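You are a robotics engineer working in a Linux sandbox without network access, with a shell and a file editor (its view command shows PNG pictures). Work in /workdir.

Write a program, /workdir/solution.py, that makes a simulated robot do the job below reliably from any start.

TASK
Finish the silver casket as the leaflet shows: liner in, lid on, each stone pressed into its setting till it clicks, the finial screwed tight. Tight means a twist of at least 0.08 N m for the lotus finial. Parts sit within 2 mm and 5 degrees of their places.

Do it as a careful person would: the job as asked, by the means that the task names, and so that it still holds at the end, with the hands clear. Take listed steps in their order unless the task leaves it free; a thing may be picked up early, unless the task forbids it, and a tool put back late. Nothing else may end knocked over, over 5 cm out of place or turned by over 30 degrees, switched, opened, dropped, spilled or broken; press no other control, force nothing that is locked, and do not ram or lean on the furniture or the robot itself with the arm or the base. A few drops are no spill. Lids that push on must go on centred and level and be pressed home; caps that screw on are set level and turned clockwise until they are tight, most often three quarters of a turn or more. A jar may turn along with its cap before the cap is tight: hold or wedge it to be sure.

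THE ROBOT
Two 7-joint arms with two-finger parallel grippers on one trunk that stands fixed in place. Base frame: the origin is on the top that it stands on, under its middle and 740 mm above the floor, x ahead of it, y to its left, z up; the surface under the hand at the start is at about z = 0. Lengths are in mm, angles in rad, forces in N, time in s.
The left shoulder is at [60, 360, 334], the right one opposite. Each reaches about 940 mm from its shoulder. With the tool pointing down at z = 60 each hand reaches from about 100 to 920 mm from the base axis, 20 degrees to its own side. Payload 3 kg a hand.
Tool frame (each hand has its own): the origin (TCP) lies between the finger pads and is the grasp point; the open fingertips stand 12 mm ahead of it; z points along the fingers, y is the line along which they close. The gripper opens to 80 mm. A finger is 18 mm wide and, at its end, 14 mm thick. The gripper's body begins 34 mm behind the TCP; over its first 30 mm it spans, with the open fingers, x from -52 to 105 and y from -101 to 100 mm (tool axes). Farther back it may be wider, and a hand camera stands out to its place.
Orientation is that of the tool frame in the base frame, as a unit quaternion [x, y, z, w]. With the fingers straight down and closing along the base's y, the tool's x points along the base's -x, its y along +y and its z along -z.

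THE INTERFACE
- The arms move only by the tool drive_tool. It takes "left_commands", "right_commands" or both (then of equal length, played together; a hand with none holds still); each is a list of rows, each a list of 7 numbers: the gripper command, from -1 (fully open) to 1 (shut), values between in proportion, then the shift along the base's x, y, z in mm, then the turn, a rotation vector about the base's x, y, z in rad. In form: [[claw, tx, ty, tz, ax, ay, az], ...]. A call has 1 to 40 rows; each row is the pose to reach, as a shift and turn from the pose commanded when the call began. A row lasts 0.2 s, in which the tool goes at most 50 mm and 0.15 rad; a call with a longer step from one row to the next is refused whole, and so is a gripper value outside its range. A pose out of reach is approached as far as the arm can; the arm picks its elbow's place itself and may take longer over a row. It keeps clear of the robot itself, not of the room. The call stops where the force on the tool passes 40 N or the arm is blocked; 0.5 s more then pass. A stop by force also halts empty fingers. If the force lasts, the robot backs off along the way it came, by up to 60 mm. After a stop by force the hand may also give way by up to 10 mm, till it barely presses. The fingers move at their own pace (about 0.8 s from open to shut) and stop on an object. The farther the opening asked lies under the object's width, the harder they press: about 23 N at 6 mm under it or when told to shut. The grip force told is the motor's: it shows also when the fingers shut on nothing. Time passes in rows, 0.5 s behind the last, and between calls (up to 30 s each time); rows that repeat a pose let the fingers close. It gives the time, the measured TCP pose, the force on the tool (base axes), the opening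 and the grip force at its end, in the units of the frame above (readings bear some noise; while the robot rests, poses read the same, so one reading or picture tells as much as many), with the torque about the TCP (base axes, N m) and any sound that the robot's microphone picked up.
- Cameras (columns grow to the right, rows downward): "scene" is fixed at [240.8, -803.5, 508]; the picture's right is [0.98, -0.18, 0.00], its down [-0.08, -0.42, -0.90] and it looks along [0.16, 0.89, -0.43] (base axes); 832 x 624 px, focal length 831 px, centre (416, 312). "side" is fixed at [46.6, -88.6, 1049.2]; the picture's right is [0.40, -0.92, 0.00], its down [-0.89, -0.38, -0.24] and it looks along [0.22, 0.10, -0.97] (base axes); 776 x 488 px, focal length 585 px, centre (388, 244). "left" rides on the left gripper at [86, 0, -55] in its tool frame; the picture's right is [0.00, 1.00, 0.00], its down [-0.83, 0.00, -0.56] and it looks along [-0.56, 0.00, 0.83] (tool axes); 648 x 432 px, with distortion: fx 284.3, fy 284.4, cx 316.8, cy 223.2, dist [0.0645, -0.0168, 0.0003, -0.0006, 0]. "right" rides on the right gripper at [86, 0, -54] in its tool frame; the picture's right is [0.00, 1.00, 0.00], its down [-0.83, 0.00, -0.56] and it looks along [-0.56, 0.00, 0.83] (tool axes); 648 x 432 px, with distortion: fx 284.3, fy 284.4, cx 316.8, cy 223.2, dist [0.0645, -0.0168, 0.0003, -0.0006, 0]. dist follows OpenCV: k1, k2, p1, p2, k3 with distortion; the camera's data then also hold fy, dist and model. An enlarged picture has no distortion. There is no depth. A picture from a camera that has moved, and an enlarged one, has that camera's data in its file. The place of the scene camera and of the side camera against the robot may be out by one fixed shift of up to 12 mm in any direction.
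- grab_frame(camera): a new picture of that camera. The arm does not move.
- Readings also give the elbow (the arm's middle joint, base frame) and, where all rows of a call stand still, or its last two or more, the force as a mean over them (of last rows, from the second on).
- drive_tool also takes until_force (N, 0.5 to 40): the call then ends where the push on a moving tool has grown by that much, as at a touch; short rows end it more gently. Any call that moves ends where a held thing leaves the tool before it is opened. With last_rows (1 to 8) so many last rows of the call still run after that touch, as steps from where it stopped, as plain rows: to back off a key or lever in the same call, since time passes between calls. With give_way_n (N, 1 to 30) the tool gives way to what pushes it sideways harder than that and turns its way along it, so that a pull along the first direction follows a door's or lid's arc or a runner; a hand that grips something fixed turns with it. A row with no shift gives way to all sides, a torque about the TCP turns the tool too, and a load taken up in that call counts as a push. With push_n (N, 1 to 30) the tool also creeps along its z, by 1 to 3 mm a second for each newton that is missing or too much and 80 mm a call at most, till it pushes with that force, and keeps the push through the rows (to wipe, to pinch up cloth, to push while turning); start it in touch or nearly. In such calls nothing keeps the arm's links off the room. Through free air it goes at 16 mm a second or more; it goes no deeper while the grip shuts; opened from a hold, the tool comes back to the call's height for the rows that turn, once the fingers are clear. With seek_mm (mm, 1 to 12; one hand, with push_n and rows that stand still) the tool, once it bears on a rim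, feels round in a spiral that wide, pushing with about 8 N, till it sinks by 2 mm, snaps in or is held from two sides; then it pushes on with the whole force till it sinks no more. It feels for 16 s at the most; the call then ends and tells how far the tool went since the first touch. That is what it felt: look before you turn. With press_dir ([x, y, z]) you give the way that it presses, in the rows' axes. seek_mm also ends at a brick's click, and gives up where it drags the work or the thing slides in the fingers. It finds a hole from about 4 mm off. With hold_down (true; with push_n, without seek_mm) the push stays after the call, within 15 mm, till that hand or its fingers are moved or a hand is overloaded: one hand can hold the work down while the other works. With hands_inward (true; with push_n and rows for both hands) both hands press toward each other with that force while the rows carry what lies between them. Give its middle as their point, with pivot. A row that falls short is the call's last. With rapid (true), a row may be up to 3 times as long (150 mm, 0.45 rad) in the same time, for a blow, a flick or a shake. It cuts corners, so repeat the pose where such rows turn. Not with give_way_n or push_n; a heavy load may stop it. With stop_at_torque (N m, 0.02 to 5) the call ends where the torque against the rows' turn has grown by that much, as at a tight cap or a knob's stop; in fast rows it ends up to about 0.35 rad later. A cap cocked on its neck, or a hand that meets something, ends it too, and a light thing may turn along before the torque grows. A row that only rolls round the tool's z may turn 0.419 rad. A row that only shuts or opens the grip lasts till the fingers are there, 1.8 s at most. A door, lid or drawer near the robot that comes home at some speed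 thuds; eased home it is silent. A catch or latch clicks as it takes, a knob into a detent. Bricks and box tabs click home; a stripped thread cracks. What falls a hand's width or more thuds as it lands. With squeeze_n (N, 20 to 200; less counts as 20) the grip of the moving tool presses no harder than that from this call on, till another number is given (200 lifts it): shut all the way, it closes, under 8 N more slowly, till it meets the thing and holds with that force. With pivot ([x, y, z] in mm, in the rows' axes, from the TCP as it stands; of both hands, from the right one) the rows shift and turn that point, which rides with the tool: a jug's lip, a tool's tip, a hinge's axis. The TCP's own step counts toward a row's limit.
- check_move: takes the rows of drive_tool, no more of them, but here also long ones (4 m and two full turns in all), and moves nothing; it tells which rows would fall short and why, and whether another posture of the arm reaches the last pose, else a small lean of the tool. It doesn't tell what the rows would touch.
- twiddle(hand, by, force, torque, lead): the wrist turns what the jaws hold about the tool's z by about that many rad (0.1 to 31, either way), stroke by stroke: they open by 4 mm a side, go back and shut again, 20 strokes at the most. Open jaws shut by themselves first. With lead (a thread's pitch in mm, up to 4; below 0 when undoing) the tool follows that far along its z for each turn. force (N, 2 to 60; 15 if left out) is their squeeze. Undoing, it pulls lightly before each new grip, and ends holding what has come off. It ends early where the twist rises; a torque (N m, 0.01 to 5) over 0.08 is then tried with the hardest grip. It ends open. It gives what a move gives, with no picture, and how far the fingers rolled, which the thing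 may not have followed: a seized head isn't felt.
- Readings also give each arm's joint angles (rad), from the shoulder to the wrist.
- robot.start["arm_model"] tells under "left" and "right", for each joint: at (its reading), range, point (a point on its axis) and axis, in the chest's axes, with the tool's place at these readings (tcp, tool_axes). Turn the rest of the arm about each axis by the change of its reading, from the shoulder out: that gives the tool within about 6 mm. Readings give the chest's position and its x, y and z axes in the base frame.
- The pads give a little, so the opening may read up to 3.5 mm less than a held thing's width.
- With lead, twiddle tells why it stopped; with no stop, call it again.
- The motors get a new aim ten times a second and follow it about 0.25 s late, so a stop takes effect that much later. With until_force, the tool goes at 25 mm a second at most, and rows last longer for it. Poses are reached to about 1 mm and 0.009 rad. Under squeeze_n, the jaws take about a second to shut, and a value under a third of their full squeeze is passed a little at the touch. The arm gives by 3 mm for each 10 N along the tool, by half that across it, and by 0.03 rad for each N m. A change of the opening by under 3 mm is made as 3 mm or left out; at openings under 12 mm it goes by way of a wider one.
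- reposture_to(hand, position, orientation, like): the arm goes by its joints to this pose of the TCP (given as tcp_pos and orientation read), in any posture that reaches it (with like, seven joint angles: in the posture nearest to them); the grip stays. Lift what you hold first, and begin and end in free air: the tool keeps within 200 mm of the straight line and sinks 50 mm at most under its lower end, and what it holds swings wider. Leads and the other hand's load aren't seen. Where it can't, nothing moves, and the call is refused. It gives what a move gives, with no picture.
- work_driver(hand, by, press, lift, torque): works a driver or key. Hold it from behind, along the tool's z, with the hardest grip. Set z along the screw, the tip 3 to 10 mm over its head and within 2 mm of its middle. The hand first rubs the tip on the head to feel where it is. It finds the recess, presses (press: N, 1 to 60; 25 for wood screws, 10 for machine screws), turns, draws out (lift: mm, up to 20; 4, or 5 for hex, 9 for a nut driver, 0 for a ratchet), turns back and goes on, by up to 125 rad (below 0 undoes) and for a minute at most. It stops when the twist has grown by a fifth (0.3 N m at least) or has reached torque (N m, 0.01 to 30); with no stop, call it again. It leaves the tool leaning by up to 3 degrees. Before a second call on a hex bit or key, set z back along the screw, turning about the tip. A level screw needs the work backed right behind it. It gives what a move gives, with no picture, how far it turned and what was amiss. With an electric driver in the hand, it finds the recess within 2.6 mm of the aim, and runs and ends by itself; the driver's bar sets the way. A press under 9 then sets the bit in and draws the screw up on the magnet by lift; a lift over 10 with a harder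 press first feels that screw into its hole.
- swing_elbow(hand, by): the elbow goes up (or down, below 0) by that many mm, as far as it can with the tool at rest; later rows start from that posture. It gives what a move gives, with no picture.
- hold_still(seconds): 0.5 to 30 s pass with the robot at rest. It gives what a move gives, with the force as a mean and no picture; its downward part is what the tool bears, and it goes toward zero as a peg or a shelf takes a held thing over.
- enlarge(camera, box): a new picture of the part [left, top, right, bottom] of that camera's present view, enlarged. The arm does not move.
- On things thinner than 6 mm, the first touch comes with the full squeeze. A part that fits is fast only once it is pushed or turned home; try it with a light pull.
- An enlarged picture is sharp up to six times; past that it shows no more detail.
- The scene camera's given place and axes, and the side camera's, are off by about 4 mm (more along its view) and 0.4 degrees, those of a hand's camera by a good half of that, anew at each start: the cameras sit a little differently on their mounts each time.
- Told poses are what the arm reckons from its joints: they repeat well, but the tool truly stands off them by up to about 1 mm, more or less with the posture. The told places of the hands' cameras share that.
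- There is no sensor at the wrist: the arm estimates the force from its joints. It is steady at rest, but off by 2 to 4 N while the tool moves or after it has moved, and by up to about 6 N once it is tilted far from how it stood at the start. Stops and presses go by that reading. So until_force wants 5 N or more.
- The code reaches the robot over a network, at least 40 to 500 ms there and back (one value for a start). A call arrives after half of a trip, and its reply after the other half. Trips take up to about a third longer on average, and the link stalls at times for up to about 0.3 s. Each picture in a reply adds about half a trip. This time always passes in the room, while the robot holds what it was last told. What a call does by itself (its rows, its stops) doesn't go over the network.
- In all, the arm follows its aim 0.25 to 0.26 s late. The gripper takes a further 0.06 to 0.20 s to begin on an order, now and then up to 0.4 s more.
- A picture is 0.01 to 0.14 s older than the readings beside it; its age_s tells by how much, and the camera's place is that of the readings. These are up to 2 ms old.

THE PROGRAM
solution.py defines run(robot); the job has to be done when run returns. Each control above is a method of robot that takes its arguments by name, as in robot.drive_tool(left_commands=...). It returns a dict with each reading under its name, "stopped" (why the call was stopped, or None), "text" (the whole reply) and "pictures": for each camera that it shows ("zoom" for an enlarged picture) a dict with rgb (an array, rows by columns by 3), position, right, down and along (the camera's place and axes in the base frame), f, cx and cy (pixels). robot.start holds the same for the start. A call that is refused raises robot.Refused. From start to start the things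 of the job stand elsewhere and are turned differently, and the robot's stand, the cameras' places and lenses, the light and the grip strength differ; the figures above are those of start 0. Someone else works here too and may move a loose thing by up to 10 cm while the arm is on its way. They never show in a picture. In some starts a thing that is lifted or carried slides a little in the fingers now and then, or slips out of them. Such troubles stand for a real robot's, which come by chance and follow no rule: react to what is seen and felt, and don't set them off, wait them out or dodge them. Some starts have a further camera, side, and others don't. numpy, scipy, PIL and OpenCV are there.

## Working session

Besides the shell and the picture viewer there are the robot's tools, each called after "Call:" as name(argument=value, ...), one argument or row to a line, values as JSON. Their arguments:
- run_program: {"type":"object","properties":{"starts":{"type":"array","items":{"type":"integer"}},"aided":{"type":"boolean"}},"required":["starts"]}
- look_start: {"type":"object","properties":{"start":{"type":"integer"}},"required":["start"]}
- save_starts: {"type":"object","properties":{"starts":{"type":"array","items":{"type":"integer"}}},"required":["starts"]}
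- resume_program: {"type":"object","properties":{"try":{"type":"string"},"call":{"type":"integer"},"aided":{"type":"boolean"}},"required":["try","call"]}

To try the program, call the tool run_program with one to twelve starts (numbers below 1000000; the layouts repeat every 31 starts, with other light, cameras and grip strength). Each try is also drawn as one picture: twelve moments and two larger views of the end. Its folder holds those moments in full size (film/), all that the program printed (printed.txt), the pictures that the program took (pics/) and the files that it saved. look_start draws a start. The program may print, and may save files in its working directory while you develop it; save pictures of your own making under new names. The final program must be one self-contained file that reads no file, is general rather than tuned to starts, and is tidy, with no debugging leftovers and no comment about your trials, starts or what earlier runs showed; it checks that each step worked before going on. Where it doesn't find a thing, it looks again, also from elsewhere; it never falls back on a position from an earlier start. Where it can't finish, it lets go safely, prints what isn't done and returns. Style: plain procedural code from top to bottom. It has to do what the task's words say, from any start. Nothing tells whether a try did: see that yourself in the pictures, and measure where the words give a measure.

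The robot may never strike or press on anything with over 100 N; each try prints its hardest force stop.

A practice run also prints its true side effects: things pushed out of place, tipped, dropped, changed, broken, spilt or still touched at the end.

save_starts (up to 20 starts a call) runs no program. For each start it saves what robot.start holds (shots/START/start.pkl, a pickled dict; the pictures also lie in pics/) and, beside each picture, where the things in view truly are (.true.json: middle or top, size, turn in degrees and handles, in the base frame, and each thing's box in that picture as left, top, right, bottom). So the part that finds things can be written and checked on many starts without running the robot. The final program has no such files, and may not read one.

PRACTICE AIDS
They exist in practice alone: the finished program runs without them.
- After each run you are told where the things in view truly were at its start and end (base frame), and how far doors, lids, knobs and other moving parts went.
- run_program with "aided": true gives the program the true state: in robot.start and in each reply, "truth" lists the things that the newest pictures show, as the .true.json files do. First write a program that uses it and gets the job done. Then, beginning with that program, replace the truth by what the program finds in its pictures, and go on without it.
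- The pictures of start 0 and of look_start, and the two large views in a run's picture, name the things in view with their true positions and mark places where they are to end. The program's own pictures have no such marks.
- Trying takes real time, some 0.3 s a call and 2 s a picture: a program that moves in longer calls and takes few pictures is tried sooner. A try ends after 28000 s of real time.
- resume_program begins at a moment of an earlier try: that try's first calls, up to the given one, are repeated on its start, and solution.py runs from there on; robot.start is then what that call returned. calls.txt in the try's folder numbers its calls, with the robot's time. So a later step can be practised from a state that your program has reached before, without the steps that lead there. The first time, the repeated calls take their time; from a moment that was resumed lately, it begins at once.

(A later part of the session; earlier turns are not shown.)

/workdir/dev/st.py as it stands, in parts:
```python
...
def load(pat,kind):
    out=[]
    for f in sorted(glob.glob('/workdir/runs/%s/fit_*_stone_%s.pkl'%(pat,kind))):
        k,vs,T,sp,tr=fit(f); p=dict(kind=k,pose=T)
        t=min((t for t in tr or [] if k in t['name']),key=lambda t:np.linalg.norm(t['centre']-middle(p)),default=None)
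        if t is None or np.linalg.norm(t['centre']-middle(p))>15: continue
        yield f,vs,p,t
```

Call:
run_program(
  starts=[222,223,224,225,226,227,228,245],
)

```text
start 222: the program ran to its end; ended at 1270 s after 796 calls; force stops 0; side effects: none; picture: runs/069_start222/film.png
truly, at the start (base frame, mm): velvet liner middle [164.0, 159.0, 14.0], turned 35.0 degrees; casket lid middle [280.0, 299.0, 16.0], turned 11.0 degrees; oval turquoise middle [380.0, 101.0, 6.0], turned 61.0 degrees; oval turquoise middle [219.0, -175.0, 14.0], turned -10.0 degrees; square amethyst middle [330.0, 6.0, 5.0], turned 153.0 degrees; square amethyst middle [91.0, -80.0, 5.0], turned 23.0 degrees; round garnet middle [115.0, -148.0, 5.0], turned 129.0 degrees; round garnet middle [283.0, -302.0, 5.0], turned -128.0 degrees; round garnet middle [327.0, -82.0, 5.0], turned -85.0 degrees; round garnet middle [372.0, -83.0, 5.0], turned 178.0 degrees; lotus finial middle [363.0, -251.0, 11.0], turned 54.0 degrees; leaflet middle [530.0, 25.0, 133.0], turned -96.0 degrees; leaflet middle [514.0, -560.0, 133.0], turned -90.0 degrees; silver casket middle [213.0, 10.0, 32.0], turned -90.0 degrees; teal-stone link middle [303.0, -392.0, 25.0], turned -90.0 degrees
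truly, at the end (base frame, mm): velvet liner middle [213.0, 10.0, 30.0], turned 91.0 degrees; casket lid middle [213.0, 10.0, 62.0], turned -89.0 degrees; oval turquoise middle [212.0, 41.0, 62.0], turned -86.0 degrees; oval turquoise middle [214.0, -21.0, 62.0], turned 91.0 degrees; square amethyst middle [241.0, 10.0, 61.0], turned -179.0 degrees; square amethyst middle [185.0, 9.0, 61.0], turned 91.0 degrees; round garnet middle [185.0, -37.0, 61.0], turned 9.0 degrees; round garnet middle [243.0, -36.0, 61.0], turned -69.0 degrees; round garnet middle [183.0, 55.0, 61.0], turned 162.0 degrees; round garnet middle [241.0, 56.0, 61.0], turned 75.0 degrees; lotus finial middle [213.0, 10.0, 87.0], turned -137.0 degrees; teal-stone link middle [303.0, -392.0, 25.0], turned -90.0 degrees; leaflet middle [514.0, -560.0, 133.0], turned -90.0 degrees

start 223: the program ran to its end; ended at 1602 s after 1005 calls; force stops 1, the hardest at 40 N; side effects: none; picture: runs/069_start223/film.png
truly, at the start (base frame, mm): velvet liner middle [254.0, 347.0, 14.0], turned 147.0 degrees; casket lid middle [405.0, 389.0, 16.0], turned 0.0 degrees; oval turquoise middle [405.0, 256.0, 6.0], turned 129.0 degrees; oval turquoise middle [227.0, 2.0, 14.0], turned 177.0 degrees; square amethyst middle [455.0, -55.0, 5.0], turned 133.0 degrees; square amethyst middle [134.0, -172.0, 5.0], turned -21.0 degrees; round garnet middle [145.0, 72.0, 5.0], turned -179.0 degrees; round garnet middle [334.0, -202.0, 5.0], turned -143.0 degrees; round garnet middle [421.0, -83.0, 5.0], turned 13.0 degrees; round garnet middle [52.0, 108.0, 5.0], turned -28.0 degrees; lotus finial middle [443.0, 72.0, 11.0], turned -113.0 degrees; leaflet middle [585.0, 98.0, 133.0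], turned -91.0 degrees; leaflet middle [594.0, 780.0, 133.0], turned -90.0 degrees; hand file middle [309.0, 634.0, 8.0], turned 8.0 degrees
truly, at the end (base frame, mm): velvet liner middle [263.0, 109.0, 30.0], turned 90.0 degrees; casket lid middle [263.0, 109.0, 62.0], turned 91.0 degrees; oval turquoise middle [263.0, 140.0, 62.0], turned 91.0 degrees; oval turquoise middle [264.0, 78.0, 62.0], turned 91.0 degrees; square amethyst middle [235.0, 109.0, 61.0], turned 1.0 degrees; square amethyst middle [291.0, 110.0, 61.0], turned 91.0 degrees; round garnet middle [292.0, 156.0, 61.0], turned -121.0 degrees; round garnet middle [293.0, 64.0, 61.0], turned 146.0 degrees; round garnet middle [235.0, 63.0, 61.0], turned -175.0 degrees; round garnet middle [234.0, 155.0, 61.0], turned -123.0 degrees; lotus finial middle [263.0, 109.0, 87.0], turned 65.0 degrees; leaflet middle [564.0, -460.0, 133.0], turned -90.0 degrees; teal-stone link middle [353.0, -292.0, 25.0], turned -90.0 degrees; leaflet middle [585.0, 98.0, 133.0], turned -91.0 degrees; teal-stone link middle [293.0, -292.0, 25.0], turned -90.0 degrees; link rest middle [290.0, -292.0, 7.0], turned -90.0 degrees

start 224: the program ran to its end; ended at 1649 s after 1115 calls; force stops 0; side effects: none; picture: runs/069_start224/film.png
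truly, at the start (base frame, mm): velvet liner middle [79.0, 175.0, 14.0], turned -54.0 degrees; casket lid middle [267.0, 350.0, 16.0], turned 95.0 degrees; oval turquoise middle [285.0, 223.0, 6.0], turned 64.0 degrees; oval turquoise middle [290.0, -119.0, 14.0], turned 146.0 degrees; square amethyst middle [239.0, -136.0, 13.0], turned -154.0 degrees; square amethyst middle [419.0, 128.0, 5.0], turned -81.0 degrees; round garnet middle [178.0, 19.0, 5.0], turned -62.0 degrees; round garnet middle [353.0, 135.0, 5.0], turned 148.0 degrees; round garnet middle [405.0, -223.0, 5.0], turned 59.0 degrees; round garnet middle [316.0, -28.0, 6.0], turned -74.0 degrees; lotus finial middle [425.0, -15.0, 11.0], turned 71.0 degrees; leaflet middle [581.0, 81.0, 133.0], turned -88.0 degrees; teal-stone link middle [353.0, -292.0, 25.0], turned -90.0 degrees; leaflet middle [564.0, -460.0, 133.0], turned -90.0 degrees; teal-stone link middle [293.0, -292.0, 25.0], turned -90.0 degrees; link rest middle [290.0, -292.0, 7.0], turned -90.0 degrees
truly, at the end (base frame, mm): velvet liner middle [263.0, 109.0, 30.0], turned -89.0 degrees; casket lid middle [263.0, 110.0, 62.0], turned 91.0 degrees; oval turquoise middle [262.0, 141.0, 62.0], turned -92.0 degrees; oval turquoise middle [264.0, 79.0, 62.0], turned 91.0 degrees; square amethyst middle [291.0, 111.0, 61.0], turned 91.0 degrees; square amethyst middle [235.0, 109.0, 61.0], turned 91.0 degrees; round garnet middle [233.0, 155.0, 61.0], turned -65.0 degrees; round garnet middle [235.0, 63.0, 61.0], turned 70.0 degrees; round garnet middle [291.0, 157.0, 61.0], turned 121.0 degrees; round garnet middle [293.0, 65.0, 61.0], turned 160.0 degrees; lotus finial middle [263.0, 110.0, 87.0], turned -169.0 degrees; leaflet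 middle [564.0, -460.0, 133.0], turned -90.0 degrees; teal-stone link middle [353.0, -292.0, 25.0], turned -90.0 degrees; teal-stone link middle [293.0, -292.0, 25.0], turned -90.0 degrees; leaflet middle [581.0, 81.0, 133.0], turned -88.0 degrees; link rest middle [290.0, -292.0, 7.0], turned -90.0 degrees

start 225: the program ran to its end; ended at 1912 s after 1133 calls; force stops 0; side effects: none; picture: runs/069_start225/film.png
truly, at the start (base frame, mm): velvet liner middle [347.0, 276.0, 14.0], turned 115.0 degrees; casket lid middle [186.0, 365.0, 16.0], turned -103.0 degrees; oval turquoise middle [455.0, -4.0, 6.0], turned 167.0 degrees; oval turquoise middle [234.0, 201.0, 6.0], turned -154.0 degrees; square amethyst middle [357.0, 47.0, 5.0], turned 131.0 degrees; square amethyst middle [296.0, -162.0, 13.0], turned 61.0 degrees; round garnet middle [321.0, -254.0, 5.0], turned -150.0 degrees; round garnet middle [89.0, -95.0, 5.0], turned 100.0 degrees; round garnet middle [164.0, -202.0, 5.0], turned -9.0 degrees; round garnet middle [142.0, -153.0, 5.0], turned -54.0 degrees; lotus finial middle [162.0, 68.0, 11.0], turned -136.0 degrees; leaflet middle [564.0, -510.0, 133.0], turned -90.0 degrees; leaflet middle [587.0, 6.0, 133.0], turned -91.0 degrees; teal-stone link middle [353.0, -342.0, 25.0], turned -90.0 degrees; teal-stone link middle [293.0, -342.0, 25.0], turned -90.0 degrees; sorting board middle [357.0, -136.0, 4.0], turned -102.0 degrees
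truly, at the end (base frame, mm): velvet liner middle [263.0, 59.0, 30.0], turned -89.0 degrees; casket lid middle [263.0, 60.0, 62.0], turned -89.0 degrees; oval turquoise middle [262.0, 91.0, 62.0], turned -89.0 degrees; oval turquoise middle [264.0, 29.0, 62.0], turned -89.0 degrees; square amethyst middle [235.0, 59.0, 61.0], turned -89.0 degrees; square amethyst middle [291.0, 60.0, 61.0], turned 91.0 degrees; round garnet middle [233.0, 105.0, 61.0], turned -12.0 degrees; round garnet middle [293.0, 14.0, 61.0], turned 103.0 degrees; round garnet middle [235.0, 13.0, 61.0], turned -54.0 degrees; round garnet middle [291.0, 106.0, 61.0], turned -121.0 degrees; lotus finial middle [263.0, 60.0, 87.0], turned -126.0 degrees; teal-stone link middle [353.0, -342.0, 25.0], turned -90.0 degrees; leaflet middle [564.0, -510.0, 133.0], turned -90.0 degrees; teal-stone link middle [293.0, -342.0, 25.0], turned -90.0 degrees

start 226: the program ran to its end; ended at 1337 s after 858 calls; force stops 0; side effects: none; picture: runs/069_start226/film.png
truly, at the start (base frame, mm): velvet liner middle [115.0, 135.0, 14.0], turned 157.0 degrees; casket lid middle [306.0, 289.0, 16.0], turned 111.0 degrees; oval turquoise middle [440.0, -44.0, 6.0], turned -41.0 degrees; oval turquoise middle [207.0, -134.0, 14.0], turned -56.0 degrees; square amethyst middle [366.0, 137.0, 5.0], turned -112.0 degrees; square amethyst middle [210.0, 184.0, 5.0], turned 156.0 degrees; round garnet middle [108.0, -206.0, 5.0], turned -7.0 degrees; round garnet middle [164.0, -23.0, 5.0], turned 157.0 degrees; round garnet middle [264.0, -234.0, 5.0], turned 180.0 degrees; round garnet middle [169.0, -60.0, 5.0], turned 16.0 degrees; lotus finial middle [242.0, -83.0, 19.0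], turned 19.0 degrees; leaflet middle [607.0, 111.0, 133.0], turned -93.0 degrees; leaflet middle [564.0, -510.0, 133.0], turned -90.0 degrees; teal-stone link middle [353.0, -342.0, 25.0], turned -90.0 degrees; silver casket middle [263.0, 60.0, 32.0], turned -90.0 degrees; teal-stone link middle [293.0, -342.0, 25.0], turned -90.0 degrees
truly, at the end (base frame, mm): velvet liner middle [262.0, 61.0, 30.0], turned 90.0 degrees; casket lid middle [263.0, 60.0, 62.0], turned 91.0 degrees; oval turquoise middle [262.0, 91.0, 62.0], turned -89.0 degrees; oval turquoise middle [263.0, 29.0, 62.0], turned -89.0 degrees; square amethyst middle [291.0, 61.0, 61.0], turned -179.0 degrees; square amethyst middle [235.0, 60.0, 61.0], turned 1.0 degrees; round garnet middle [292.0, 15.0, 61.0], turned 82.0 degrees; round garnet middle [291.0, 107.0, 61.0], turned -174.0 degrees; round garnet middle [234.0, 14.0, 61.0], turned 142.0 degrees; round garnet middle [233.0, 106.0, 61.0], turned 143.0 degrees; lotus finial middle [263.0, 60.0, 87.0], turned -123.0 degrees; teal-stone link middle [353.0, -342.0, 25.0], turned -90.0 degrees; leaflet middle [564.0, -510.0, 133.0], turned -90.0 degrees; leaflet middle [607.0, 111.0, 133.0], turned -93.0 degrees; teal-stone link middle [293.0, -342.0, 25.0], turned -90.0 degrees

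start 227: the program ran to its end; ended at 2246 s after 1438 calls; force stops 0; side effects: none; picture: runs/069_start227/film.png
truly, at the start (base frame, mm): velvet liner middle [25.0, 152.0, 14.0], turned 44.0 degrees; casket lid middle [240.0, 392.0, 16.0], turned 150.0 degrees; oval turquoise middle [206.0, -229.0, 6.0], turned -122.0 degrees; oval turquoise middle [203.0, -42.0, 6.0], turned 122.0 degrees; square amethyst middle [328.0, 138.0, 5.0], turned -95.0 degrees; square amethyst middle [103.0, 28.0, 5.0], turned -57.0 degrees; round garnet middle [131.0, 130.0, 5.0], turned 94.0 degrees; round garnet middle [89.0, -226.0, 5.0], turned 43.0 degrees; round garnet middle [311.0, 91.0, 5.0], turned 102.0 degrees; round garnet middle [108.0, -120.0, 5.0], turned -86.0 degrees; lotus finial middle [294.0, 223.0, 11.0], turned 56.0 degrees; leaflet middle [532.0, 63.0, 133.0], turned -90.0 degrees
truly, at the end (base frame, mm): velvet liner middle [212.0, 60.0, 30.0], turned -90.0 degrees; casket lid middle [212.0, 60.0, 62.0], turned 91.0 degrees; oval turquoise middle [212.0, 91.0, 62.0], turned 91.0 degrees; oval turquoise middle [213.0, 29.0, 62.0], turned -90.0 degrees; square amethyst middle [184.0, 59.0, 61.0], turned -89.0 degrees; square amethyst middle [240.0, 60.0, 61.0], turned -89.0 degrees; round garnet middle [241.0, 106.0, 61.0], turned -52.0 degrees; round garnet middle [242.0, 14.0, 61.0], turned 73.0 degrees; round garnet middle [183.0, 105.0, 61.0], turned -51.0 degrees; round garnet middle [184.0, 13.0, 61.0], turned -38.0 degrees; lotus finial middle [212.0, 60.0, 87.0], turned -172.0 degrees; leaflet middle [514.0, -510.0, 133.0], turned -90.0 degrees; teal-stone link middle [303.0, -342.0, 25.0], turned -90.0 degrees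; leaflet middle [532.0, 63.0, 133.0], turned -90.0 degrees

start 228: the program ran to its end; ended at 1587 s after 909 calls; force stops 0; side effects: none; picture: runs/069_start228/film.png
truly, at the start (base frame, mm): velvet liner middle [71.0, 150.0, 14.0], turned -48.0 degrees; casket lid middle [332.0, 293.0, 16.0], turned -106.0 degrees; oval turquoise middle [224.0, -267.0, 6.0], turned 144.0 degrees; oval turquoise middle [112.0, 11.0, 6.0], turned 138.0 degrees; square amethyst middle [159.0, 19.0, 5.0], turned 78.0 degrees; square amethyst middle [62.0, -93.0, 5.0], turned -49.0 degrees; round garnet middle [174.0, -82.0, 5.0], turned 111.0 degrees; round garnet middle [336.0, 192.0, 5.0], turned 132.0 degrees; round garnet middle [221.0, 190.0, 5.0], turned 11.0 degrees; round garnet middle [109.0, -123.0, 5.0], turned 171.0 degrees; lotus finial middle [392.0, 180.0, 11.0], turned 8.0 degrees; leaflet middle [551.0, 149.0, 133.0], turned -98.0 degrees; leaflet middle [564.0, -510.0, 133.0], turned -90.0 degrees; silver casket middle [263.0, 60.0, 32.0], turned -90.0 degrees; hand file middle [309.0, 584.0, 8.0], turned 8.0 degrees; teal-stone link middle [353.0, -342.0, 25.0], turned -90.0 degrees
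truly, at the end (base frame, mm): velvet liner middle [264.0, 60.0, 30.0], turned -90.0 degrees; casket lid middle [263.0, 59.0, 62.0], turned -89.0 degrees; oval turquoise middle [264.0, 28.0, 62.0], turned -90.0 degrees; oval turquoise middle [263.0, 90.0, 62.0], turned 90.0 degrees; square amethyst middle [235.0, 59.0, 61.0], turned 91.0 degrees; square amethyst middle [291.0, 60.0, 61.0], turned 1.0 degrees; round garnet middle [292.0, 106.0, 61.0], turned -52.0 degrees; round garnet middle [293.0, 14.0, 61.0], turned 24.0 degrees; round garnet middle [235.0, 13.0, 61.0], turned -67.0 degrees; round garnet middle [234.0, 105.0, 61.0], turned 136.0 degrees; lotus finial middle [263.0, 59.0, 87.0], turned -34.0 degrees; leaflet middle [551.0, 149.0, 133.0], turned -98.0 degrees; teal-stone link middle [353.0, -342.0, 25.0], turned -90.0 degrees; leaflet middle [564.0, -510.0, 133.0], turned -90.0 degrees; teal-stone link middle [293.0, -342.0, 25.0], turned -90.0 degrees; link rest middle [290.0, -342.0, 7.0], turned -90.0 degrees

start 245: the program ran to its end; ended at 3188 s after 1771 calls; force stops 0; side effects: none; picture: runs/069_start245/film.png
truly, at the start (base frame, mm): velvet liner middle [425.0, 551.0, 14.0], turned -83.0 degrees; casket lid middle [102.0, 658.0, 16.0], turned 80.0 degrees; oval turquoise middle [345.0, 194.0, 10.0], turned 154.0 degrees; oval turquoise middle [252.0, 335.0, 14.0], turned 168.0 degrees; square amethyst middle [64.0, 217.0, 5.0], turned -44.0 degrees; square amethyst middle [383.0, 427.0, 5.0], turned 18.0 degrees; round garnet middle [454.0, 464.0, 5.0], turned -174.0 degrees; round garnet middle [417.0, 454.0, 5.0], turned -27.0 degrees; round garnet middle [167.0, 518.0, 5.0], turned 29.0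 degrees; round garnet middle [260.0, 136.0, 5.0], turned -163.0 degrees; lotus finial middle [392.0, 156.0, 11.0], turned 21.0 degrees; leaflet middle [564.0, -110.0, 133.0], turned -90.0 degrees; leaflet middle [600.0, 369.0, 133.0], turned -88.0 degrees; silver casket middle [263.0, 460.0, 32.0], turned -90.0 degrees; teal-stone link middle [353.0, 58.0, 25.0], turned -90.0 degrees; teal-stone link middle [293.0, 58.0, 25.0], turned -90.0 degrees
truly, at the end (base frame, mm): velvet liner middle [262.0, 459.0, 30.0], turned 90.0 degrees; casket lid middle [292.0, 697.0, 16.0], turned -127.0 degrees; oval turquoise middle [310.0, 722.0, 16.0], turned -127.0 degrees; oval turquoise middle [273.0, 673.0, 16.0], turned -128.0 degrees; square amethyst middle [314.0, 680.0, 15.0], turned 53.0 degrees; square amethyst middle [269.0, 714.0, 15.0], turned -37.0 degrees; round garnet middle [297.0, 752.0, 15.0], turned -95.0 degrees; round garnet middle [343.0, 716.0, 15.0], turned -93.0 degrees; round garnet middle [287.0, 643.0, 15.0], turned 22.0 degrees; round garnet middle [241.0, 679.0, 15.0], turned 118.0 degrees; lotus finial middle [292.0, 697.0, 44.0], turned 57.0 degrees; leaflet middle [600.0, 369.0, 133.0], turned -88.0 degrees; leaflet middle [564.0, -110.0, 133.0], turned -90.0 degrees
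Stopped: the finial would not go in its place. Not done: finial
```

```bash
cd /workdir; sed -n 131,175p dev/src/80_assemble.py; ls runs/069_start245 runs/069_start245/film; wc -l runs/069_start245/calls.txt; grep -n "twiddle" runs/069_start245/calls.txt
```

```text
def twist(hand, by):
    """Turns the finial with the fingers. Gives how far they rolled and why they stopped."""
    reply = call("twiddle", hand=hand, by=by, force=15, torque=0.14, lead=PITCH * np.sign(by).item())
    trace("twist", by, reply.get("fingers rolled"), reply["stopped"], tool(hand)[:3, 3], reading(hand, "width"))  #D
    return abs(reply.get("fingers rolled") or 0), reply["stopped"] or ""


def find_stud(hand, target):
    """Lowers the held finial and, if it lands on top of the stud, feels round for the hole.
    True if it then sits on the thread."""
    move(hand, above(target, 16), stride=8)
    settle(hand, above(target, 11), within=0.25)
    lower(hand, 12, stride=1, force=6)
    trace("finial down", difference(target, tool(hand))[0])  #D
    sunk = tool(hand)[2, 3] < target[2, 3] + 5.8
    if not sunk:
        nudge(hand, (0, 0, 0), rest=1, push_n=8, seek_mm=4)
        sunk = "it sank and" in str(state["now"]["stopped"]) or tool(hand)[2, 3] < target[2, 3] + 5.8
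        trace("seek", state["now"]["stopped"], difference(target, tool(hand))[0])  #D
    return sunk and tool(hand)[2, 3] > target[2, 3] + 2


def screw_on(hand, part, target, job):
    """Sets the finial on the stud and screws it down. True if it ran down the thread to a tight
    stop; otherwise the hand takes it off again."""
    if find_stud(hand, target):
        keep()  #D
        stud, turned, rolled, stop = (target + tool(hand))[:2, 3] / 2, 0, 0, ""
        while turned < 60 and not (stop and rolled < 1.5):      # a true stop comes again at once
            nudge(hand, (*(stud - tool(hand)[:2, 3]), 0), stride=2)
            rolled, stop = twist(hand, 12.6)
            turned += max(rolled, 1)
            state["opening"][hand] = float(reading(hand, "width"))
        if turned > 22 and "twist" in stop:
            part["pose"], state["held"] = seat(job), None
            nudge(hand, (0, 0, 28), stride=7)
            return True
        for _ in range(3):
            if reading(hand, "grasp_force") < 3:
                twist(hand, -25.0)
        set_opening(hand, 0)
    nudge(hand, (0, 0, 20), stride=4)
    return False


runs/069_start245:
calls.txt
film
film.png
pics
printed.txt
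solution.py

runs/069_start245/film:
00_0s.png
01_52s.png
02_158s.png
03_258s.png
04_497s.png
05_764s.png
06_1051s.png
07_1298s.png
08_1811s.png
09_2262s.png
10_2927s.png
11_3188s.png
1748 runs/069_start245/calls.txt
1041:1041 1811.5 s twiddle
1043:1043 1873.7 s twiddle
1045:1045 1937.5 s twiddle
1047:1047 1957.3 s twiddle
```

View /workdir/runs/069_start245/film.png

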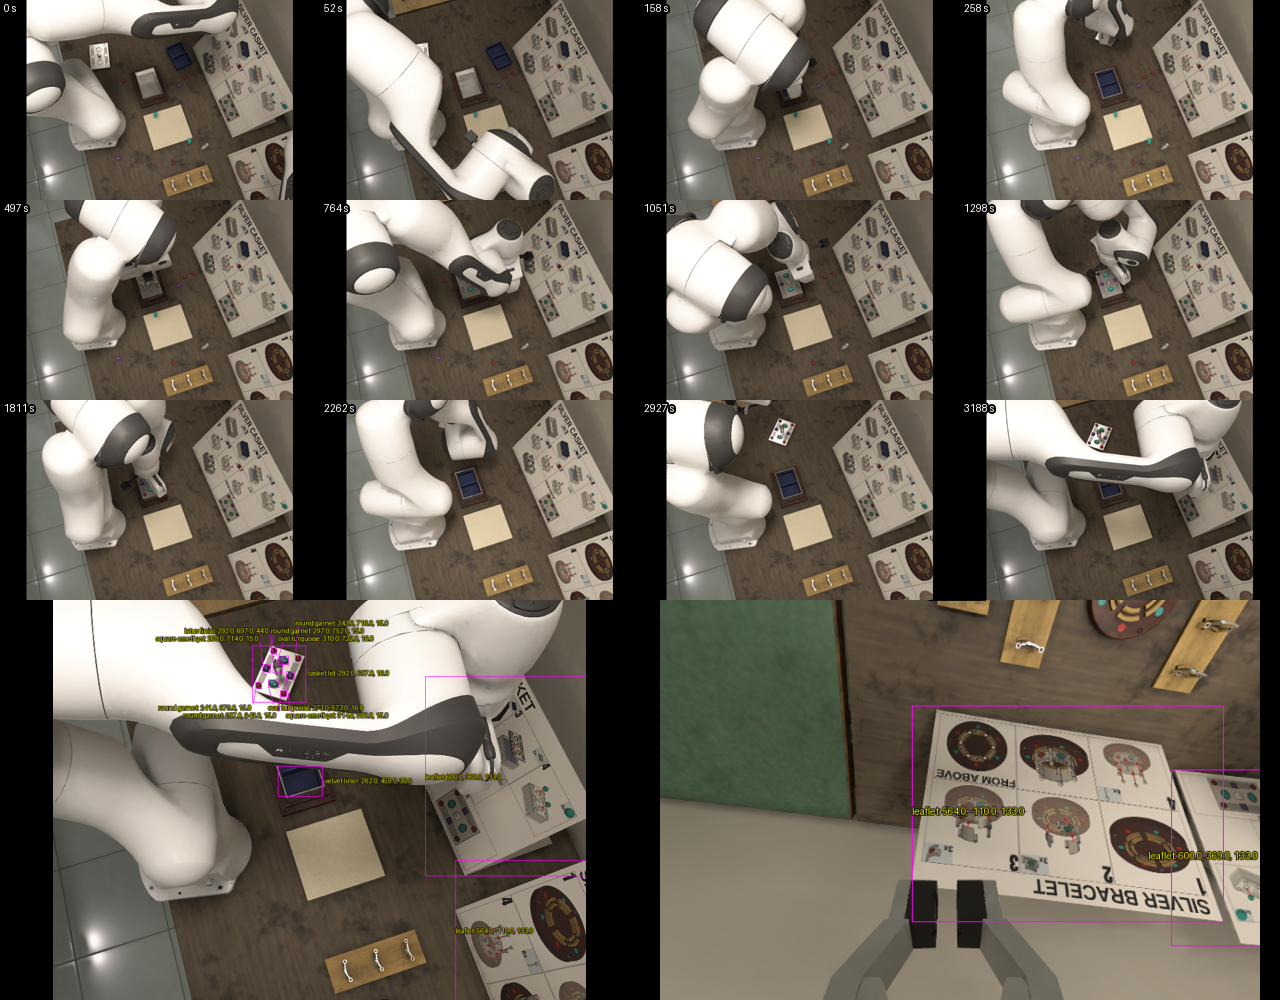

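```bash
cd /workdir; sed -n 1025,1075p runs/069_start245/calls.txt; for s in 222 223 224 225 226 227 228; do echo $s; grep -B1 twiddle runs/069_start$s/calls.txt | awk '{printf "%s:%s ", $2, substr($4,1,2)}'; echo; done; grep -h "twist\|finial down\|seek" runs/05[5-8]*/trace.txt | cut -c1-260 | head -40
```

```text
1025 1748.5 s check_move
1026 1750.5 s drive_tool
1027 1750.9 s check_move
1028 1752.6 s drive_tool
1029 1753.0 s enlarge
1030 1754.9 s drive_tool
1031 1755.3 s enlarge
1032 1756.5 s enlarge
1033 1758.0 s drive_tool
1034 1759.7 s drive_tool
1035 1761.2 s drive_tool
1036 1762.7 s drive_tool
1037 1764.2 s drive_tool
1038 1765.7 s drive_tool
1039 1768.3 s drive_tool
1040 1769.5 s drive_tool
1041 1811.5 s twiddle
1042 1813.6 s drive_tool
1043 1873.7 s twiddle
1044 1875.2 s drive_tool
1045 1937.5 s twiddle
1046 1938.6 s drive_tool
1047 1957.3 s twiddle
1048 1958.4 s drive_tool
1049 1960.5 s drive_tool
1050 1969.1 s drive_tool
1051 1971.3 s reposture_to
1052 1973.1 s reposture_to
1053 1974.9 s reposture_to
1054 1976.6 s reposture_to
1055 1978.4 s reposture_to
1056 1980.1 s reposture_to
1057 1980.5 s check_move
1058 1982.2 s drive_tool
1059 1983.7 s drive_tool
1060 1985.0 s drive_tool
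1061 1986.7 s drive_tool
1062 1989.2 s check_move
1063 1990.5 s drive_tool
1064 1991.8 s drive_tool
1065 1992.2 s check_move
1066 1992.6 s check_move
1067 1994.5 s drive_tool
1068 1994.9 s enlarge
1069 1996.6 s drive_tool
1070 1998.7 s drive_tool
1071 1999.1 s enlarge
1072 2001.5 s drive_tool
1073 2001.9 s enlarge
1074 2009.1 s check_move
1075 2010.6 s drive_tool
222
1100.8:dr 1140.9:tw 1141.8:dr 1191.2:tw 1192.0:dr 1247.7:tw 1248.5:dr 1259.8:tw 
223
1429.9:dr 1470.5:tw 1471.4:dr 1521.8:tw 1522.7:dr 1579.5:tw 1580.3:dr 1591.8:tw 
224
1479.9:dr 1519.8:tw 1520.6:dr 1569.5:tw 1570.3:dr 1627.0:tw 1627.8:dr 1639.8:tw 
225
1736.3:dr 1777.8:tw 1778.8:dr 1830.0:tw 1831.0:dr 1888.9:tw 1889.9:dr 1902.2:tw 
226
1154.1:dr 1202.3:tw 1203.2:dr 1251.9:tw 1252.7:dr 1316.0:tw 1316.8:dr 1329.0:tw 
227
2075.3:dr 2116.0:tw 2117.1:dr 2166.6:tw 2167.4:dr 2223.6:tw 2224.7:dr 2235.5:tw 
228
1408.4:dr 1450.5:tw 1451.6:dr 1503.0:tw 1504.1:dr 1563.0:tw 1564.1:dr 1576.0:tw 
[1462] finial down [0.49 0.15 6.99]
[1471] seek stopped in row 2 (right hand): it sank and bears again, or is held from two sides; the commanded pose is now the measured one [-1.31  4.75  4.19]
[1515] twist 12.6 12.6 None [263.7  59.9  95.7] 32.1
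[1567] twist 12.6 12.6 None [263.2  59.5  94. ] 32.1
[1626] twist 12.6 11.76 the twist at the wrist rose to the torque asked for [263.8  59.7  92.4] 32.1
[1639] twist 12.6 0.02 the twist at the wrist rose to the torque asked for [262.4  59.1  92.5] 31.9
[1479] finial down [ 0.03 -1.21  5.47]
[1528] twist 12.6 12.6 None [213.   11.2  97.6] 32.2
[1578] twist 12.6 12.6 None [212.6  10.7  96.3] 32.2
[1635] twist 12.6 11.96 the twist at the wrist rose to the torque asked for [213.5  11.1  94.4] 32.2
[1648] twist 12.6 0.04 the twist at the wrist rose to the torque asked for [214.1  11.5  94.3] 32.0
[1271] finial down [0.18 0.39 6.74]
[1278] seek stopped in row 2 (left hand): it sank and bears again, or is held from two sides; the commanded pose is now the measured one [-1.92  0.99  5.04]
[1326] twist 12.6 12.6 None [263.5  59.9  95.7] 32.2
[1376] twist 12.6 12.6 None [263.4  58.8  95. ] 32.2
[1434] twist 12.6 11.78 the twist at the wrist rose to the torque asked for [263.3  59.   93.6] 32.2
[1447] twist 12.6 0.04 the twist at the wrist rose to the torque asked for [262.5  58.8  92.9] 32.2
[1110] finial down [ 0.45 -0.56  5.1 ]
[1158] twist 12.6 12.6 None [261.8  59.9  95.8] 32.0
[1208] twist 12.6 12.6 None [262.2  60.   94.7] 32.2
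[1264] twist 12.6 11.83 the twist at the wrist rose to the torque asked for [262.4  60.3  93.1] 32.0
[1277] twist 12.6 0.04 the twist at the wrist rose to the torque asked for [262.3  60.3  92.8] 32.0
[1595] finial down [-0.54 -0.16  4.99]
[1638] twist 12.6 12.6 None [264.2 160.7  96.8] 32.0
[1690] twist 12.6 12.6 None [263.9 160.7  94.9] 32.0
[1750] twist 12.6 11.97 the twist at the wrist rose to the torque asked for [263.7 159.8  93.5] 32.0
[1763] twist 12.6 0.04 the twist at the wrist rose to the torque asked for [263.9 161.   93.2] 32.0
[1318] finial down [-0.02  0.43  6.15]
[1323] seek stopped in row 2 (left hand): it sank and bears again, or is held from two sides; the commanded pose is now the measured one [-2.32  2.43  4.05]
[1371] twist 12.6 12.6 None [263.   60.8  95.6] 32.0
[1419] twist 12.6 12.6 None [262.9  60.1  94.9] 32.0
[1474] twist 12.6 11.9 the twist at the wrist rose to the torque asked for [262.4  59.8  94.3] 32.0
[1486] twist 12.6 0.04 the twist at the wrist rose to the torque asked for [262.7  60.   94.2] 32.0
[1354] finial down [ 0.86 -0.52  5.75]
[1404] twist 12.6 12.6 None [262.1  60.2  97.6] 32.0
[1453] twist 12.6 12.6 None [261.8  59.8  98.2] 32.0
[1510] twist 12.6 11.97 the twist at the wrist rose to the torque asked for [262.6  59.7  98.5] 31.8
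[1523] twist 12.6 0.04 the twist at the wrist rose to the torque asked for [262.2  59.3  98.1] 31.5
[1300] finial down [ 0.09 -0.12  7.86]
[1308] seek stopped in row 2 (right hand): it sank and bears again, or is held from two sides; the commanded pose is now the measured one [1.29 3.18 4.36]
```

```bash
cd /workdir; sed -n 127,175p dev/src/60_plan.py; sed -n 1,85p dev/src/10_kin.py; python3 - <<'EOF'
import json,glob,os,re
fs=sorted(glob.glob('runs/069_start245/pics/*.json'),key=lambda f:int(os.path.basename(f).split('_')[0]))
for f in fs:
    c=json.load(open(f))
    n=int(os.path.basename(f).split('_')[0])
    if n>1050: print(os.path.basename(f),[round(x) for x in c['position']],[round(x,2) for x in c['right']], end='\n')
EOF
```

```text
def symmetries(kind):
    return range(0, 360, {"garnet": 15, "finial": 15, "amethyst": 90}.get(kind, 180))


def reachable(hand, tools, costs, height):
    """The tool poses that the hand reaches from that height over them, easiest first: the cost,
    the number of the pose and the posture at that height."""
    usable = np.flatnonzero(np.isfinite(costs))
    if not len(usable):
        return []
    targets = np.array(tools)[usable]
    q, effort = postures(hand, shift(z=height) @ targets)
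    lower_q, reached = solve_joints(hand, targets, q, 10, relax=0.03)
    effort[~reached | (arm_clearance(hand, lower_q) < 0)] = np.inf
    ways = [(costs[i] + effort[k], i, q[k]) for k, i in enumerate(usable) if np.isfinite(effort[k])]
    return sorted(ways, key=lambda way: way[0])


def placings(hand, part, hold, job):
    """The ways to put a part, held like that, in its place, easiest first: the cost, the tool's
    pose, and the posture and height from which the tool comes down."""
    tools = [seat(job) @ shift(z=job["proud"]) @ turn(z=by) @ inverse(hold) for by in symmetries(part["kind"])]
    opening = width_along(part, (part["pose"] @ inverse(hold))[:3, 1]) + 5
    costs = body_crowding(tools) + (finger_crowding(shift(z=1) @ tools, opening) if part["kind"] in STONES else 0)
    ways = []
    for height in (HOVER[part["kind"]], CEILING - tools[0][2, 3]):
        ways = [(cost, tools[i], q, height) for cost, i, q in reachable(hand, tools, costs, height)] or ways
        if ways and ways[0][2][5] > 0:
            break
    return ways


def seat(job):
    return job["host"]["pose"] @ shift(*job["at"])


def easiest_placing(part, job):
    """The least that it costs to put a part in its place, the hand that does it so, and the tool's
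    tilt: none, but for a stone whose setting lies close under a shoulder."""
    seated = dict(part, pose=seat(job))
    map_obstacles(without=part)
    for tilt in (0, -10, -20) if part["kind"] in STONES else (0,):
        holds = [inverse(grip["tool"]) @ seat(job) for grip in grips(seated, 45, [tilt]) if grip["final"]][:4]
        ways = [(way[0], hand, tilt) for hand in HANDS for hold in holds for way in placings(hand, seated, hold, job)]
        if ways:
            return min(ways)
    raise Stuck(f"neither hand reaches the {part['kind']}'s place")


# ---------------------------------------------------------------- the arms' kinematics

def forward(hand, q):
    """Tool positions and axes, and each joint's point and axis, for rows of joint angles."""
    model = state["arms"][hand]
    R = np.tile(np.eye(3), (len(q), 1, 1))
    origin = np.tile(state["chest"], (len(q), 1))
    points, axes = [], []
    for j in range(7):
        axis, point = unit(np.array(model["axis"][j])), np.array(model["point"][j])
        points.append(R @ point + origin)
        axes.append(R @ axis)
        K = np.cross(np.eye(3), axis)
        angle = (q[:, j] - model["at"][j])[:, None, None]
        R = R @ (np.eye(3) + np.sin(angle) * K + (1 - np.cos(angle)) * (K @ K))
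        origin = points[-1] - R @ point
    return (R @ np.array(model["tcp"]) + origin, R @ np.array(model["tool_axes"]).T,
            np.stack(points, 1), np.stack(axes, 1))


def strain(hand, q):
    """How awkward postures are (near joint limits, twisted), and the gradient of that."""
    low, high = np.array(state["arms"][hand]["range"]).T
    under, over = np.exp((low - q) / 0.15), np.exp((q - high) / 0.15)
    twist = np.array([0, 0, 0.6, 0, 0.3, 0, 0])
    return (4 * (under + over) + twist * q * q).sum(1), 4 * (over - under) / 0.15 + 2 * twist * q


def solve_joints(hand, targets, q, rounds, relax=0.0):
    """Damped least squares from the rows of q to the targets; also tells which got there."""
    low, high = np.array(state["arms"][hand]["range"]).T
    for k in range(rounds):
        tcp, R, points, axes = forward(hand, q)
        spin = 0.5 * np.cross(R, targets[:, :3, :3], axis=1).sum(2)
        error = np.c_[(targets[:, :3, 3] - tcp) / 300, spin]
        J = np.concatenate([np.cross(axes, tcp[:, None] - points) / 300, axes], 2)
        drift = np.clip(-relax * (k < rounds - 5) * strain(hand, q)[1], -0.1, 0.1)
        wanted = error - (drift[:, None] @ J)[:, 0]
        normal = J.transpose(0, 2, 1) @ J + 3e-4 * np.eye(6)
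        step = drift + (J @ np.linalg.solve(normal, wanted[..., None]))[..., 0]
        step /= np.maximum(1, np.abs(step).max(1, keepdims=True) / 0.4)
        q = np.clip(q + step, low + 0.07, high - 0.07)
    facing = (R * targets[:, :3, :3]).sum((1, 2)) > 2
    return q, facing & (np.linalg.norm(error, axis=1) < 0.004)


def shoulder_gap(hand, q):
    """For each posture, how far the wrist stays from the other arm's shoulder."""
    wrist = forward(hand, q)[2][:, [4, 6]]
    return np.linalg.norm(wrist - state["chest"] - (60, -360 * SIDE[hand], 0), axis=2).min(1)


def trespass(hand, q):
    """A cost for postures that come near a shoulder, bend the wrist back or are like one that was refused."""
    gap = shoulder_gap(hand, q)
    cost = np.where(gap < 230, np.inf, np.maximum(290 - gap, 0) / 20)
    tcp, R, points, _ = forward(hand, q)
    cramped = np.linalg.norm((tcp - 207 * R[:, :, 2] - points[:, 0])[:, :2], axis=1) < 194
    cost += np.where(q[:, 5] > 0, 0, np.where(cramped, np.inf, 4))
    for refused in state["refused"][hand]:
        cost += 6 * (np.abs(q - refused) < [0.2] * 6 + [0.6]).all(1)
    return cost


def postures(hand, targets):
    """For each tool pose the easiest posture that keeps the arm clear, and its cost."""
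    low, high = np.array(state["arms"][hand]["range"]).T
    seeds = np.array([[0, 0.1, a, 2.4, b, 0.9, 0] for a in (0, -1, 1) for b in (0, -1.5, 1.5)]
                     + [[0, 0.25, 1.3 * way, 2.8, 2.4 * way, -0.35, 0] for way in (1, -1)])   # the wrist bent back
    goals = np.repeat(np.array(targets), len(seeds), 0)
    q = np.tile(seeds, (len(targets), 1))
    tcp, R, points, axes = forward(hand, q)
    have, want = (tcp - points[:, 0]) @ [1, 1j, 0], (goals[:, :3, 3] - points[:, 0]) @ [1, 1j, 0]
    q[:, 0] = axes[:, 0, 2] * np.angle(want / have)
    tcp, R, points, axes = forward(hand, q)
    roll = np.arctan2((goals[:, :3, 0] * np.cross(axes[:, 6], R[:, :, 0])).sum(1),
                      (goals[:, :3, 0] * R[:, :, 0]).sum(1))
    middle = (low[6] + high[6]) / 2
    q[:, 6] = (roll - middle + np.pi) % (2 * np.pi) + middle - np.pi
    q, reached = solve_joints(hand, goals, np.clip(q, low, high), 28, relax=0.15)
    cost = np.where(reached & (arm_clearance(hand, q) > 0), strain(hand, q)[0] + trespass(hand, q), np.inf)
    cost, q = cost.reshape(len(targets), -1), q.reshape(len(targets), -1, 7)
    return q[np.arange(len(q)), cost.argmin(1)], cost.min(1)


1084_zoom.json [390, 141, 153] [0.26, 0.97, -0.0]
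1087_zoom.json [245, 178, 123] [0.26, 0.97, -0.0]
1089_zoom.json [332, 156, 122] [0.26, 0.97, -0.0]
1114_zoom.json [289, 510, 165] [0.88, -0.48, 0.0]
1116_zoom.json [302, 534, 165] [0.88, -0.48, 0.01]
1117_zoom.json [302, 534, 165] [0.88, -0.48, 0.01]
1156_zoom.json [317, 720, 153] [0.49, 0.87, 0.0]
1159_zoom.json [188, 794, 123] [0.49, 0.87, 0.0]
1161_zoom.json [266, 750, 123] [0.49, 0.87, 0.0]
1168_right.json [301, -420, 370] [0.0, 1.0, -0.0]
1172_right.json [300, -150, 370] [-0.5, 0.87, 0.0]
1176_right.json [151, -90, 370] [-0.87, 0.5, 0.01]
1180_right.json [401, 21, 370] [-0.87, 0.5, -0.0]
1190_left.json [150, 89, 371] [0.87, 0.5, 0.0]
1194_left.json [301, 249, 370] [0.5, 0.86, -0.0]
1198_left.json [330, 520, 370] [-0.5, 0.87, 0.0]
1202_left.json [150, 640, 370] [-0.87, 0.5, 0.0]
1210_zoom.json [322, 623, 114] [-0.87, 0.5, 0.0]
1213_zoom.json [292, 570, 83] [-0.87, 0.5, 0.0]
1215_zoom.json [307, 596, 84] [-0.87, 0.5, 0.0]
1222_right.json [371, -330, 370] [0.0, 1.0, -0.0]
1226_right.json [371, -89, 370] [-0.5, 0.87, -0.0]
1230_right.json [201, -190, 370] [-0.87, 0.5, 0.01]
1235_left.json [200, 189, 371] [0.87, 0.5, -0.0]
1239_left.json [370, 150, 370] [0.5, 0.87, 0.0]
1243_left.json [370, 400, 371] [0.0, 1.0, 0.0]
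1248_left.json [250, 620, 370] [-0.87, 0.5, 0.01]
1256_zoom.json [308, 658, 161] [0.77, 0.64, 0.0]
1259_zoom.json [274, 590, 160] [0.76, 0.65, 0.0]
1261_zoom.json [289, 681, 161] [0.77, 0.64, 0.0]
1268_right.json [301, -420, 370] [0.0, 1.0, 0.0]
1272_right.json [301, -150, 370] [-0.5, 0.87, -0.0]
1276_right.json [151, -90, 370] [-0.87, 0.5, 0.0]
1280_right.json [401, 20, 370] [-0.87, 0.5, 0.0]
1289_left.json [150, 89, 370] [0.87, 0.5, -0.0]
1293_left.json [301, 250, 370] [0.5, 0.86, -0.0]
1297_left.json [331, 520, 371] [-0.5, 0.87, 0.0]
1301_left.json [150, 641, 370] [-0.87, 0.5, 0.0]
1309_zoom.json [298, 638, 115] [-0.77, 0.64, 0.0]
1313_zoom.json [260, 591, 86] [-0.77, 0.64, 0.0]
1315_zoom.json [279, 614, 86] [-0.77, 0.64, 0.0]
1322_right.json [371, -330, 370] [0.0, 1.0, 0.0]
1326_right.json [371, -90, 370] [-0.5, 0.87, 0.0]
1330_right.json [201, -190, 370] [-0.87, 0.5, 0.01]
1335_left.json [200, 189, 370] [0.87, 0.5, 0.0]
1339_left.json [370, 150, 370] [0.5, 0.87, 0.0]
1343_left.json [370, 400, 371] [0.0, 1.0, 0.0]
1347_left.json [250, 620, 370] [-0.86, 0.5, -0.0]
1355_zoom.json [248, 724, 152] [0.87, 0.5, -0.0]
1358_zoom.json [174, 854, 123] [0.87, 0.5, -0.0]
1360_zoom.json [219, 776, 122] [0.87, 0.5, -0.0]
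1367_right.json [302, -420, 370] [0.0, 1.0, -0.0]
1371_right.json [300, -149, 370] [-0.5, 0.87, -0.0]
1375_right.json [151, -89, 370] [-0.87, 0.5, -0.0]
1379_right.json [401, 20, 370] [-0.87, 0.5, 0.0]
1389_left.json [150, 89, 370] [0.87, 0.5, -0.0]
1393_left.json [300, 250, 371] [0.51, 0.86, -0.0]
1397_left.json [330, 520, 370] [-0.5, 0.87, 0.0]
1401_left.json [150, 640, 370] [-0.87, 0.5, 0.0]
1409_zoom.json [301, 617, 114] [-0.94, 0.34, 0.01]
1412_zoom.json [281, 560, 84] [-0.94, 0.35, 0.01]
1414_zoom.json [291, 589, 84] [-0.94, 0.34, 0.01]
1421_right.json [371, -330, 370] [0.0, 1.0, -0.0]
1425_right.json [371, -89, 370] [-0.5, 0.87, -0.0]
1429_right.json [201, -190, 370] [-0.87, 0.5, 0.01]
1434_left.json [200, 190, 370] [0.87, 0.5, 0.0]
1438_left.json [370, 149, 370] [0.5, 0.87, 0.0]
1442_left.json [370, 400, 371] [-0.0, 1.0, 0.0]
1446_left.json [249, 620, 370] [-0.87, 0.5, -0.0]
1455_zoom.json [298, 667, 162] [0.77, 0.64, -0.01]
1458_zoom.json [390, 666, 161] [0.77, 0.64, -0.01]
1460_zoom.json [279, 690, 162] [0.77, 0.64, -0.01]
1467_right.json [301, -420, 370] [0.0, 1.0, 0.0]
1471_right.json [301, -150, 370] [-0.5, 0.87, -0.0]
1475_right.json [151, -90, 370] [-0.87, 0.5, 0.0]
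1479_right.json [401, 20, 370] [-0.87, 0.5, 0.0]
1488_left.json [150, 89, 371] [0.87, 0.5, -0.0]
1492_left.json [301, 249, 371] [0.5, 0.86, 0.0]
1496_left.json [330, 520, 371] [-0.5, 0.86, -0.0]
1500_left.json [149, 641, 370] [-0.86, 0.5, -0.0]
1508_zoom.json [292, 826, 101] [0.77, 0.64, -0.01]
1511_zoom.json [254, 872, 72] [0.77, 0.64, -0.01]
1513_zoom.json [273, 848, 72] [0.77, 0.64, -0.01]
1520_right.json [371, -330, 370] [-0.0, 1.0, 0.0]
1524_right.json [370, -90, 370] [-0.5, 0.87, 0.0]
1528_right.json [201, -190, 370] [-0.87, 0.5, 0.0]
1534_left.json [199, 190, 370] [0.87, 0.5, -0.0]
1538_left.json [370, 150, 370] [0.5, 0.87, -0.0]
1542_left.json [370, 400, 370] [0.0, 1.0, 0.0]
1546_left.json [249, 620, 370] [-0.86, 0.5, 0.0]
1554_zoom.json [320, 762, 153] [0.71, 0.71, -0.0]
1557_zoom.json [214, 869, 123] [0.71, 0.71, -0.0]
1559_zoom.json [278, 804, 123] [0.71, 0.71, -0.0]
1566_right.json [300, -420, 370] [0.0, 1.0, -0.0]
1570_right.json [301, -150, 370] [-0.5, 0.87, 0.0]
1574_right.json [151, -90, 370] [-0.87, 0.5, 0.0]
1578_right.json [401, 21, 370] [-0.87, 0.5, -0.0]
1587_left.json [150, 89, 371] [0.87, 0.5, -0.0]
1591_left.json [300, 250, 370] [0.5, 0.87, -0.0]
1595_left.json [330, 520, 370] [-0.5, 0.87, 0.0]
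1599_left.json [150, 640, 370] [-0.87, 0.5, 0.0]
1607_zoom.json [282, 667, 162] [0.76, 0.65, 0.0]
1610_zoom.json [374, 666, 162] [0.76, 0.65, 0.0]
1613_zoom.json [263, 689, 162] [0.76, 0.65, 0.0]
1620_right.json [371, -330, 370] [0.0, 1.0, -0.0]
1624_right.json [371, -90, 370] [-0.5, 0.87, 0.0]
1628_right.json [201, -190, 370] [-0.87, 0.5, 0.0]
1633_left.json [199, 190, 370] [0.86, 0.5, 0.0]
1637_left.json [370, 150, 371] [0.5, 0.87, -0.0]
1641_left.json [370, 400, 371] [0.0, 1.0, 0.0]
1645_left.json [250, 621, 370] [-0.87, 0.5, 0.0]
1653_zoom.json [306, 651, 160] [0.99, -0.17, -0.01]
1656_zoom.json [364, 579, 160] [0.99, -0.17, -0.01]
1658_zoom.json [311, 680, 159] [0.99, -0.17, -0.01]
1665_right.json [301, -420, 370] [0.0, 1.0, 0.0]
1669_right.json [301, -150, 370] [-0.5, 0.87, 0.0]
1673_right.json [150, -90, 369] [-0.87, 0.5, 0.0]
1677_right.json [400, 20, 370] [-0.87, 0.5, 0.0]
1686_left.json [150, 90, 370] [0.87, 0.5, -0.0]
1690_left.json [300, 249, 370] [0.5, 0.87, 0.0]
1694_left.json [330, 520, 370] [-0.5, 0.87, 0.0]
1699_left.json [150, 640, 371] [-0.87, 0.5, 0.0]
1707_zoom.json [294, 653, 162] [0.77, 0.64, 0.0]
1710_zoom.json [386, 652, 162] [0.77, 0.64, 0.0]
1712_zoom.json [274, 676, 162] [0.77, 0.64, 0.0]
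1719_right.json [371, -330, 370] [0.0, 1.0, 0.0]
1723_right.json [371, -90, 370] [-0.5, 0.87, -0.0]
1727_right.json [201, -190, 370] [-0.86, 0.5, 0.01]
1732_left.json [200, 189, 370] [0.87, 0.5, -0.0]
1736_left.json [370, 150, 371] [0.5, 0.87, 0.0]
1740_left.json [370, 401, 371] [0.0, 1.0, -0.0]
1744_left.json [250, 621, 370] [-0.86, 0.5, 0.0]
1752_zoom.json [271, 748, 152] [0.71, 0.71, -0.0]
1755_zoom.json [164, 853, 122] [0.71, 0.71, -0.0]
1757_zoom.json [228, 791, 123] [0.71, 0.71, -0.0]
1764_right.json [301, -420, 370] [0.0, 1.0, 0.0]
1768_right.json [301, -150, 370] [-0.5, 0.87, -0.0]
1772_right.json [151, -90, 370] [-0.87, 0.5, 0.0]
1776_right.json [402, 20, 370] [-0.87, 0.5, 0.0]
1785_left.json [150, 89, 370] [0.87, 0.5, -0.0]
1790_left.json [300, 250, 370] [0.5, 0.86, -0.0]
1794_left.json [330, 520, 370] [-0.5, 0.87, -0.0]
1798_left.json [150, 641, 371] [-0.86, 0.5, 0.01]
1806_zoom.json [246, 711, 114] [-0.64, 0.77, 0.01]
1809_zoom.json [200, 672, 84] [-0.64, 0.77, 0.0]
1811_zoom.json [222, 692, 84] [-0.64, 0.77, 0.0]
1818_right.json [371, -330, 370] [0.0, 1.0, -0.0]
1822_right.json [371, -90, 370] [-0.5, 0.87, 0.01]
1826_right.json [200, -190, 370] [-0.87, 0.5, 0.0]
1831_left.json [200, 189, 370] [0.87, 0.5, -0.0]
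1835_left.json [370, 149, 371] [0.5, 0.87, -0.0]
1839_left.json [370, 399, 370] [-0.0, 1.0, 0.0]
1843_left.json [250, 620, 370] [-0.87, 0.5, 0.0]
```

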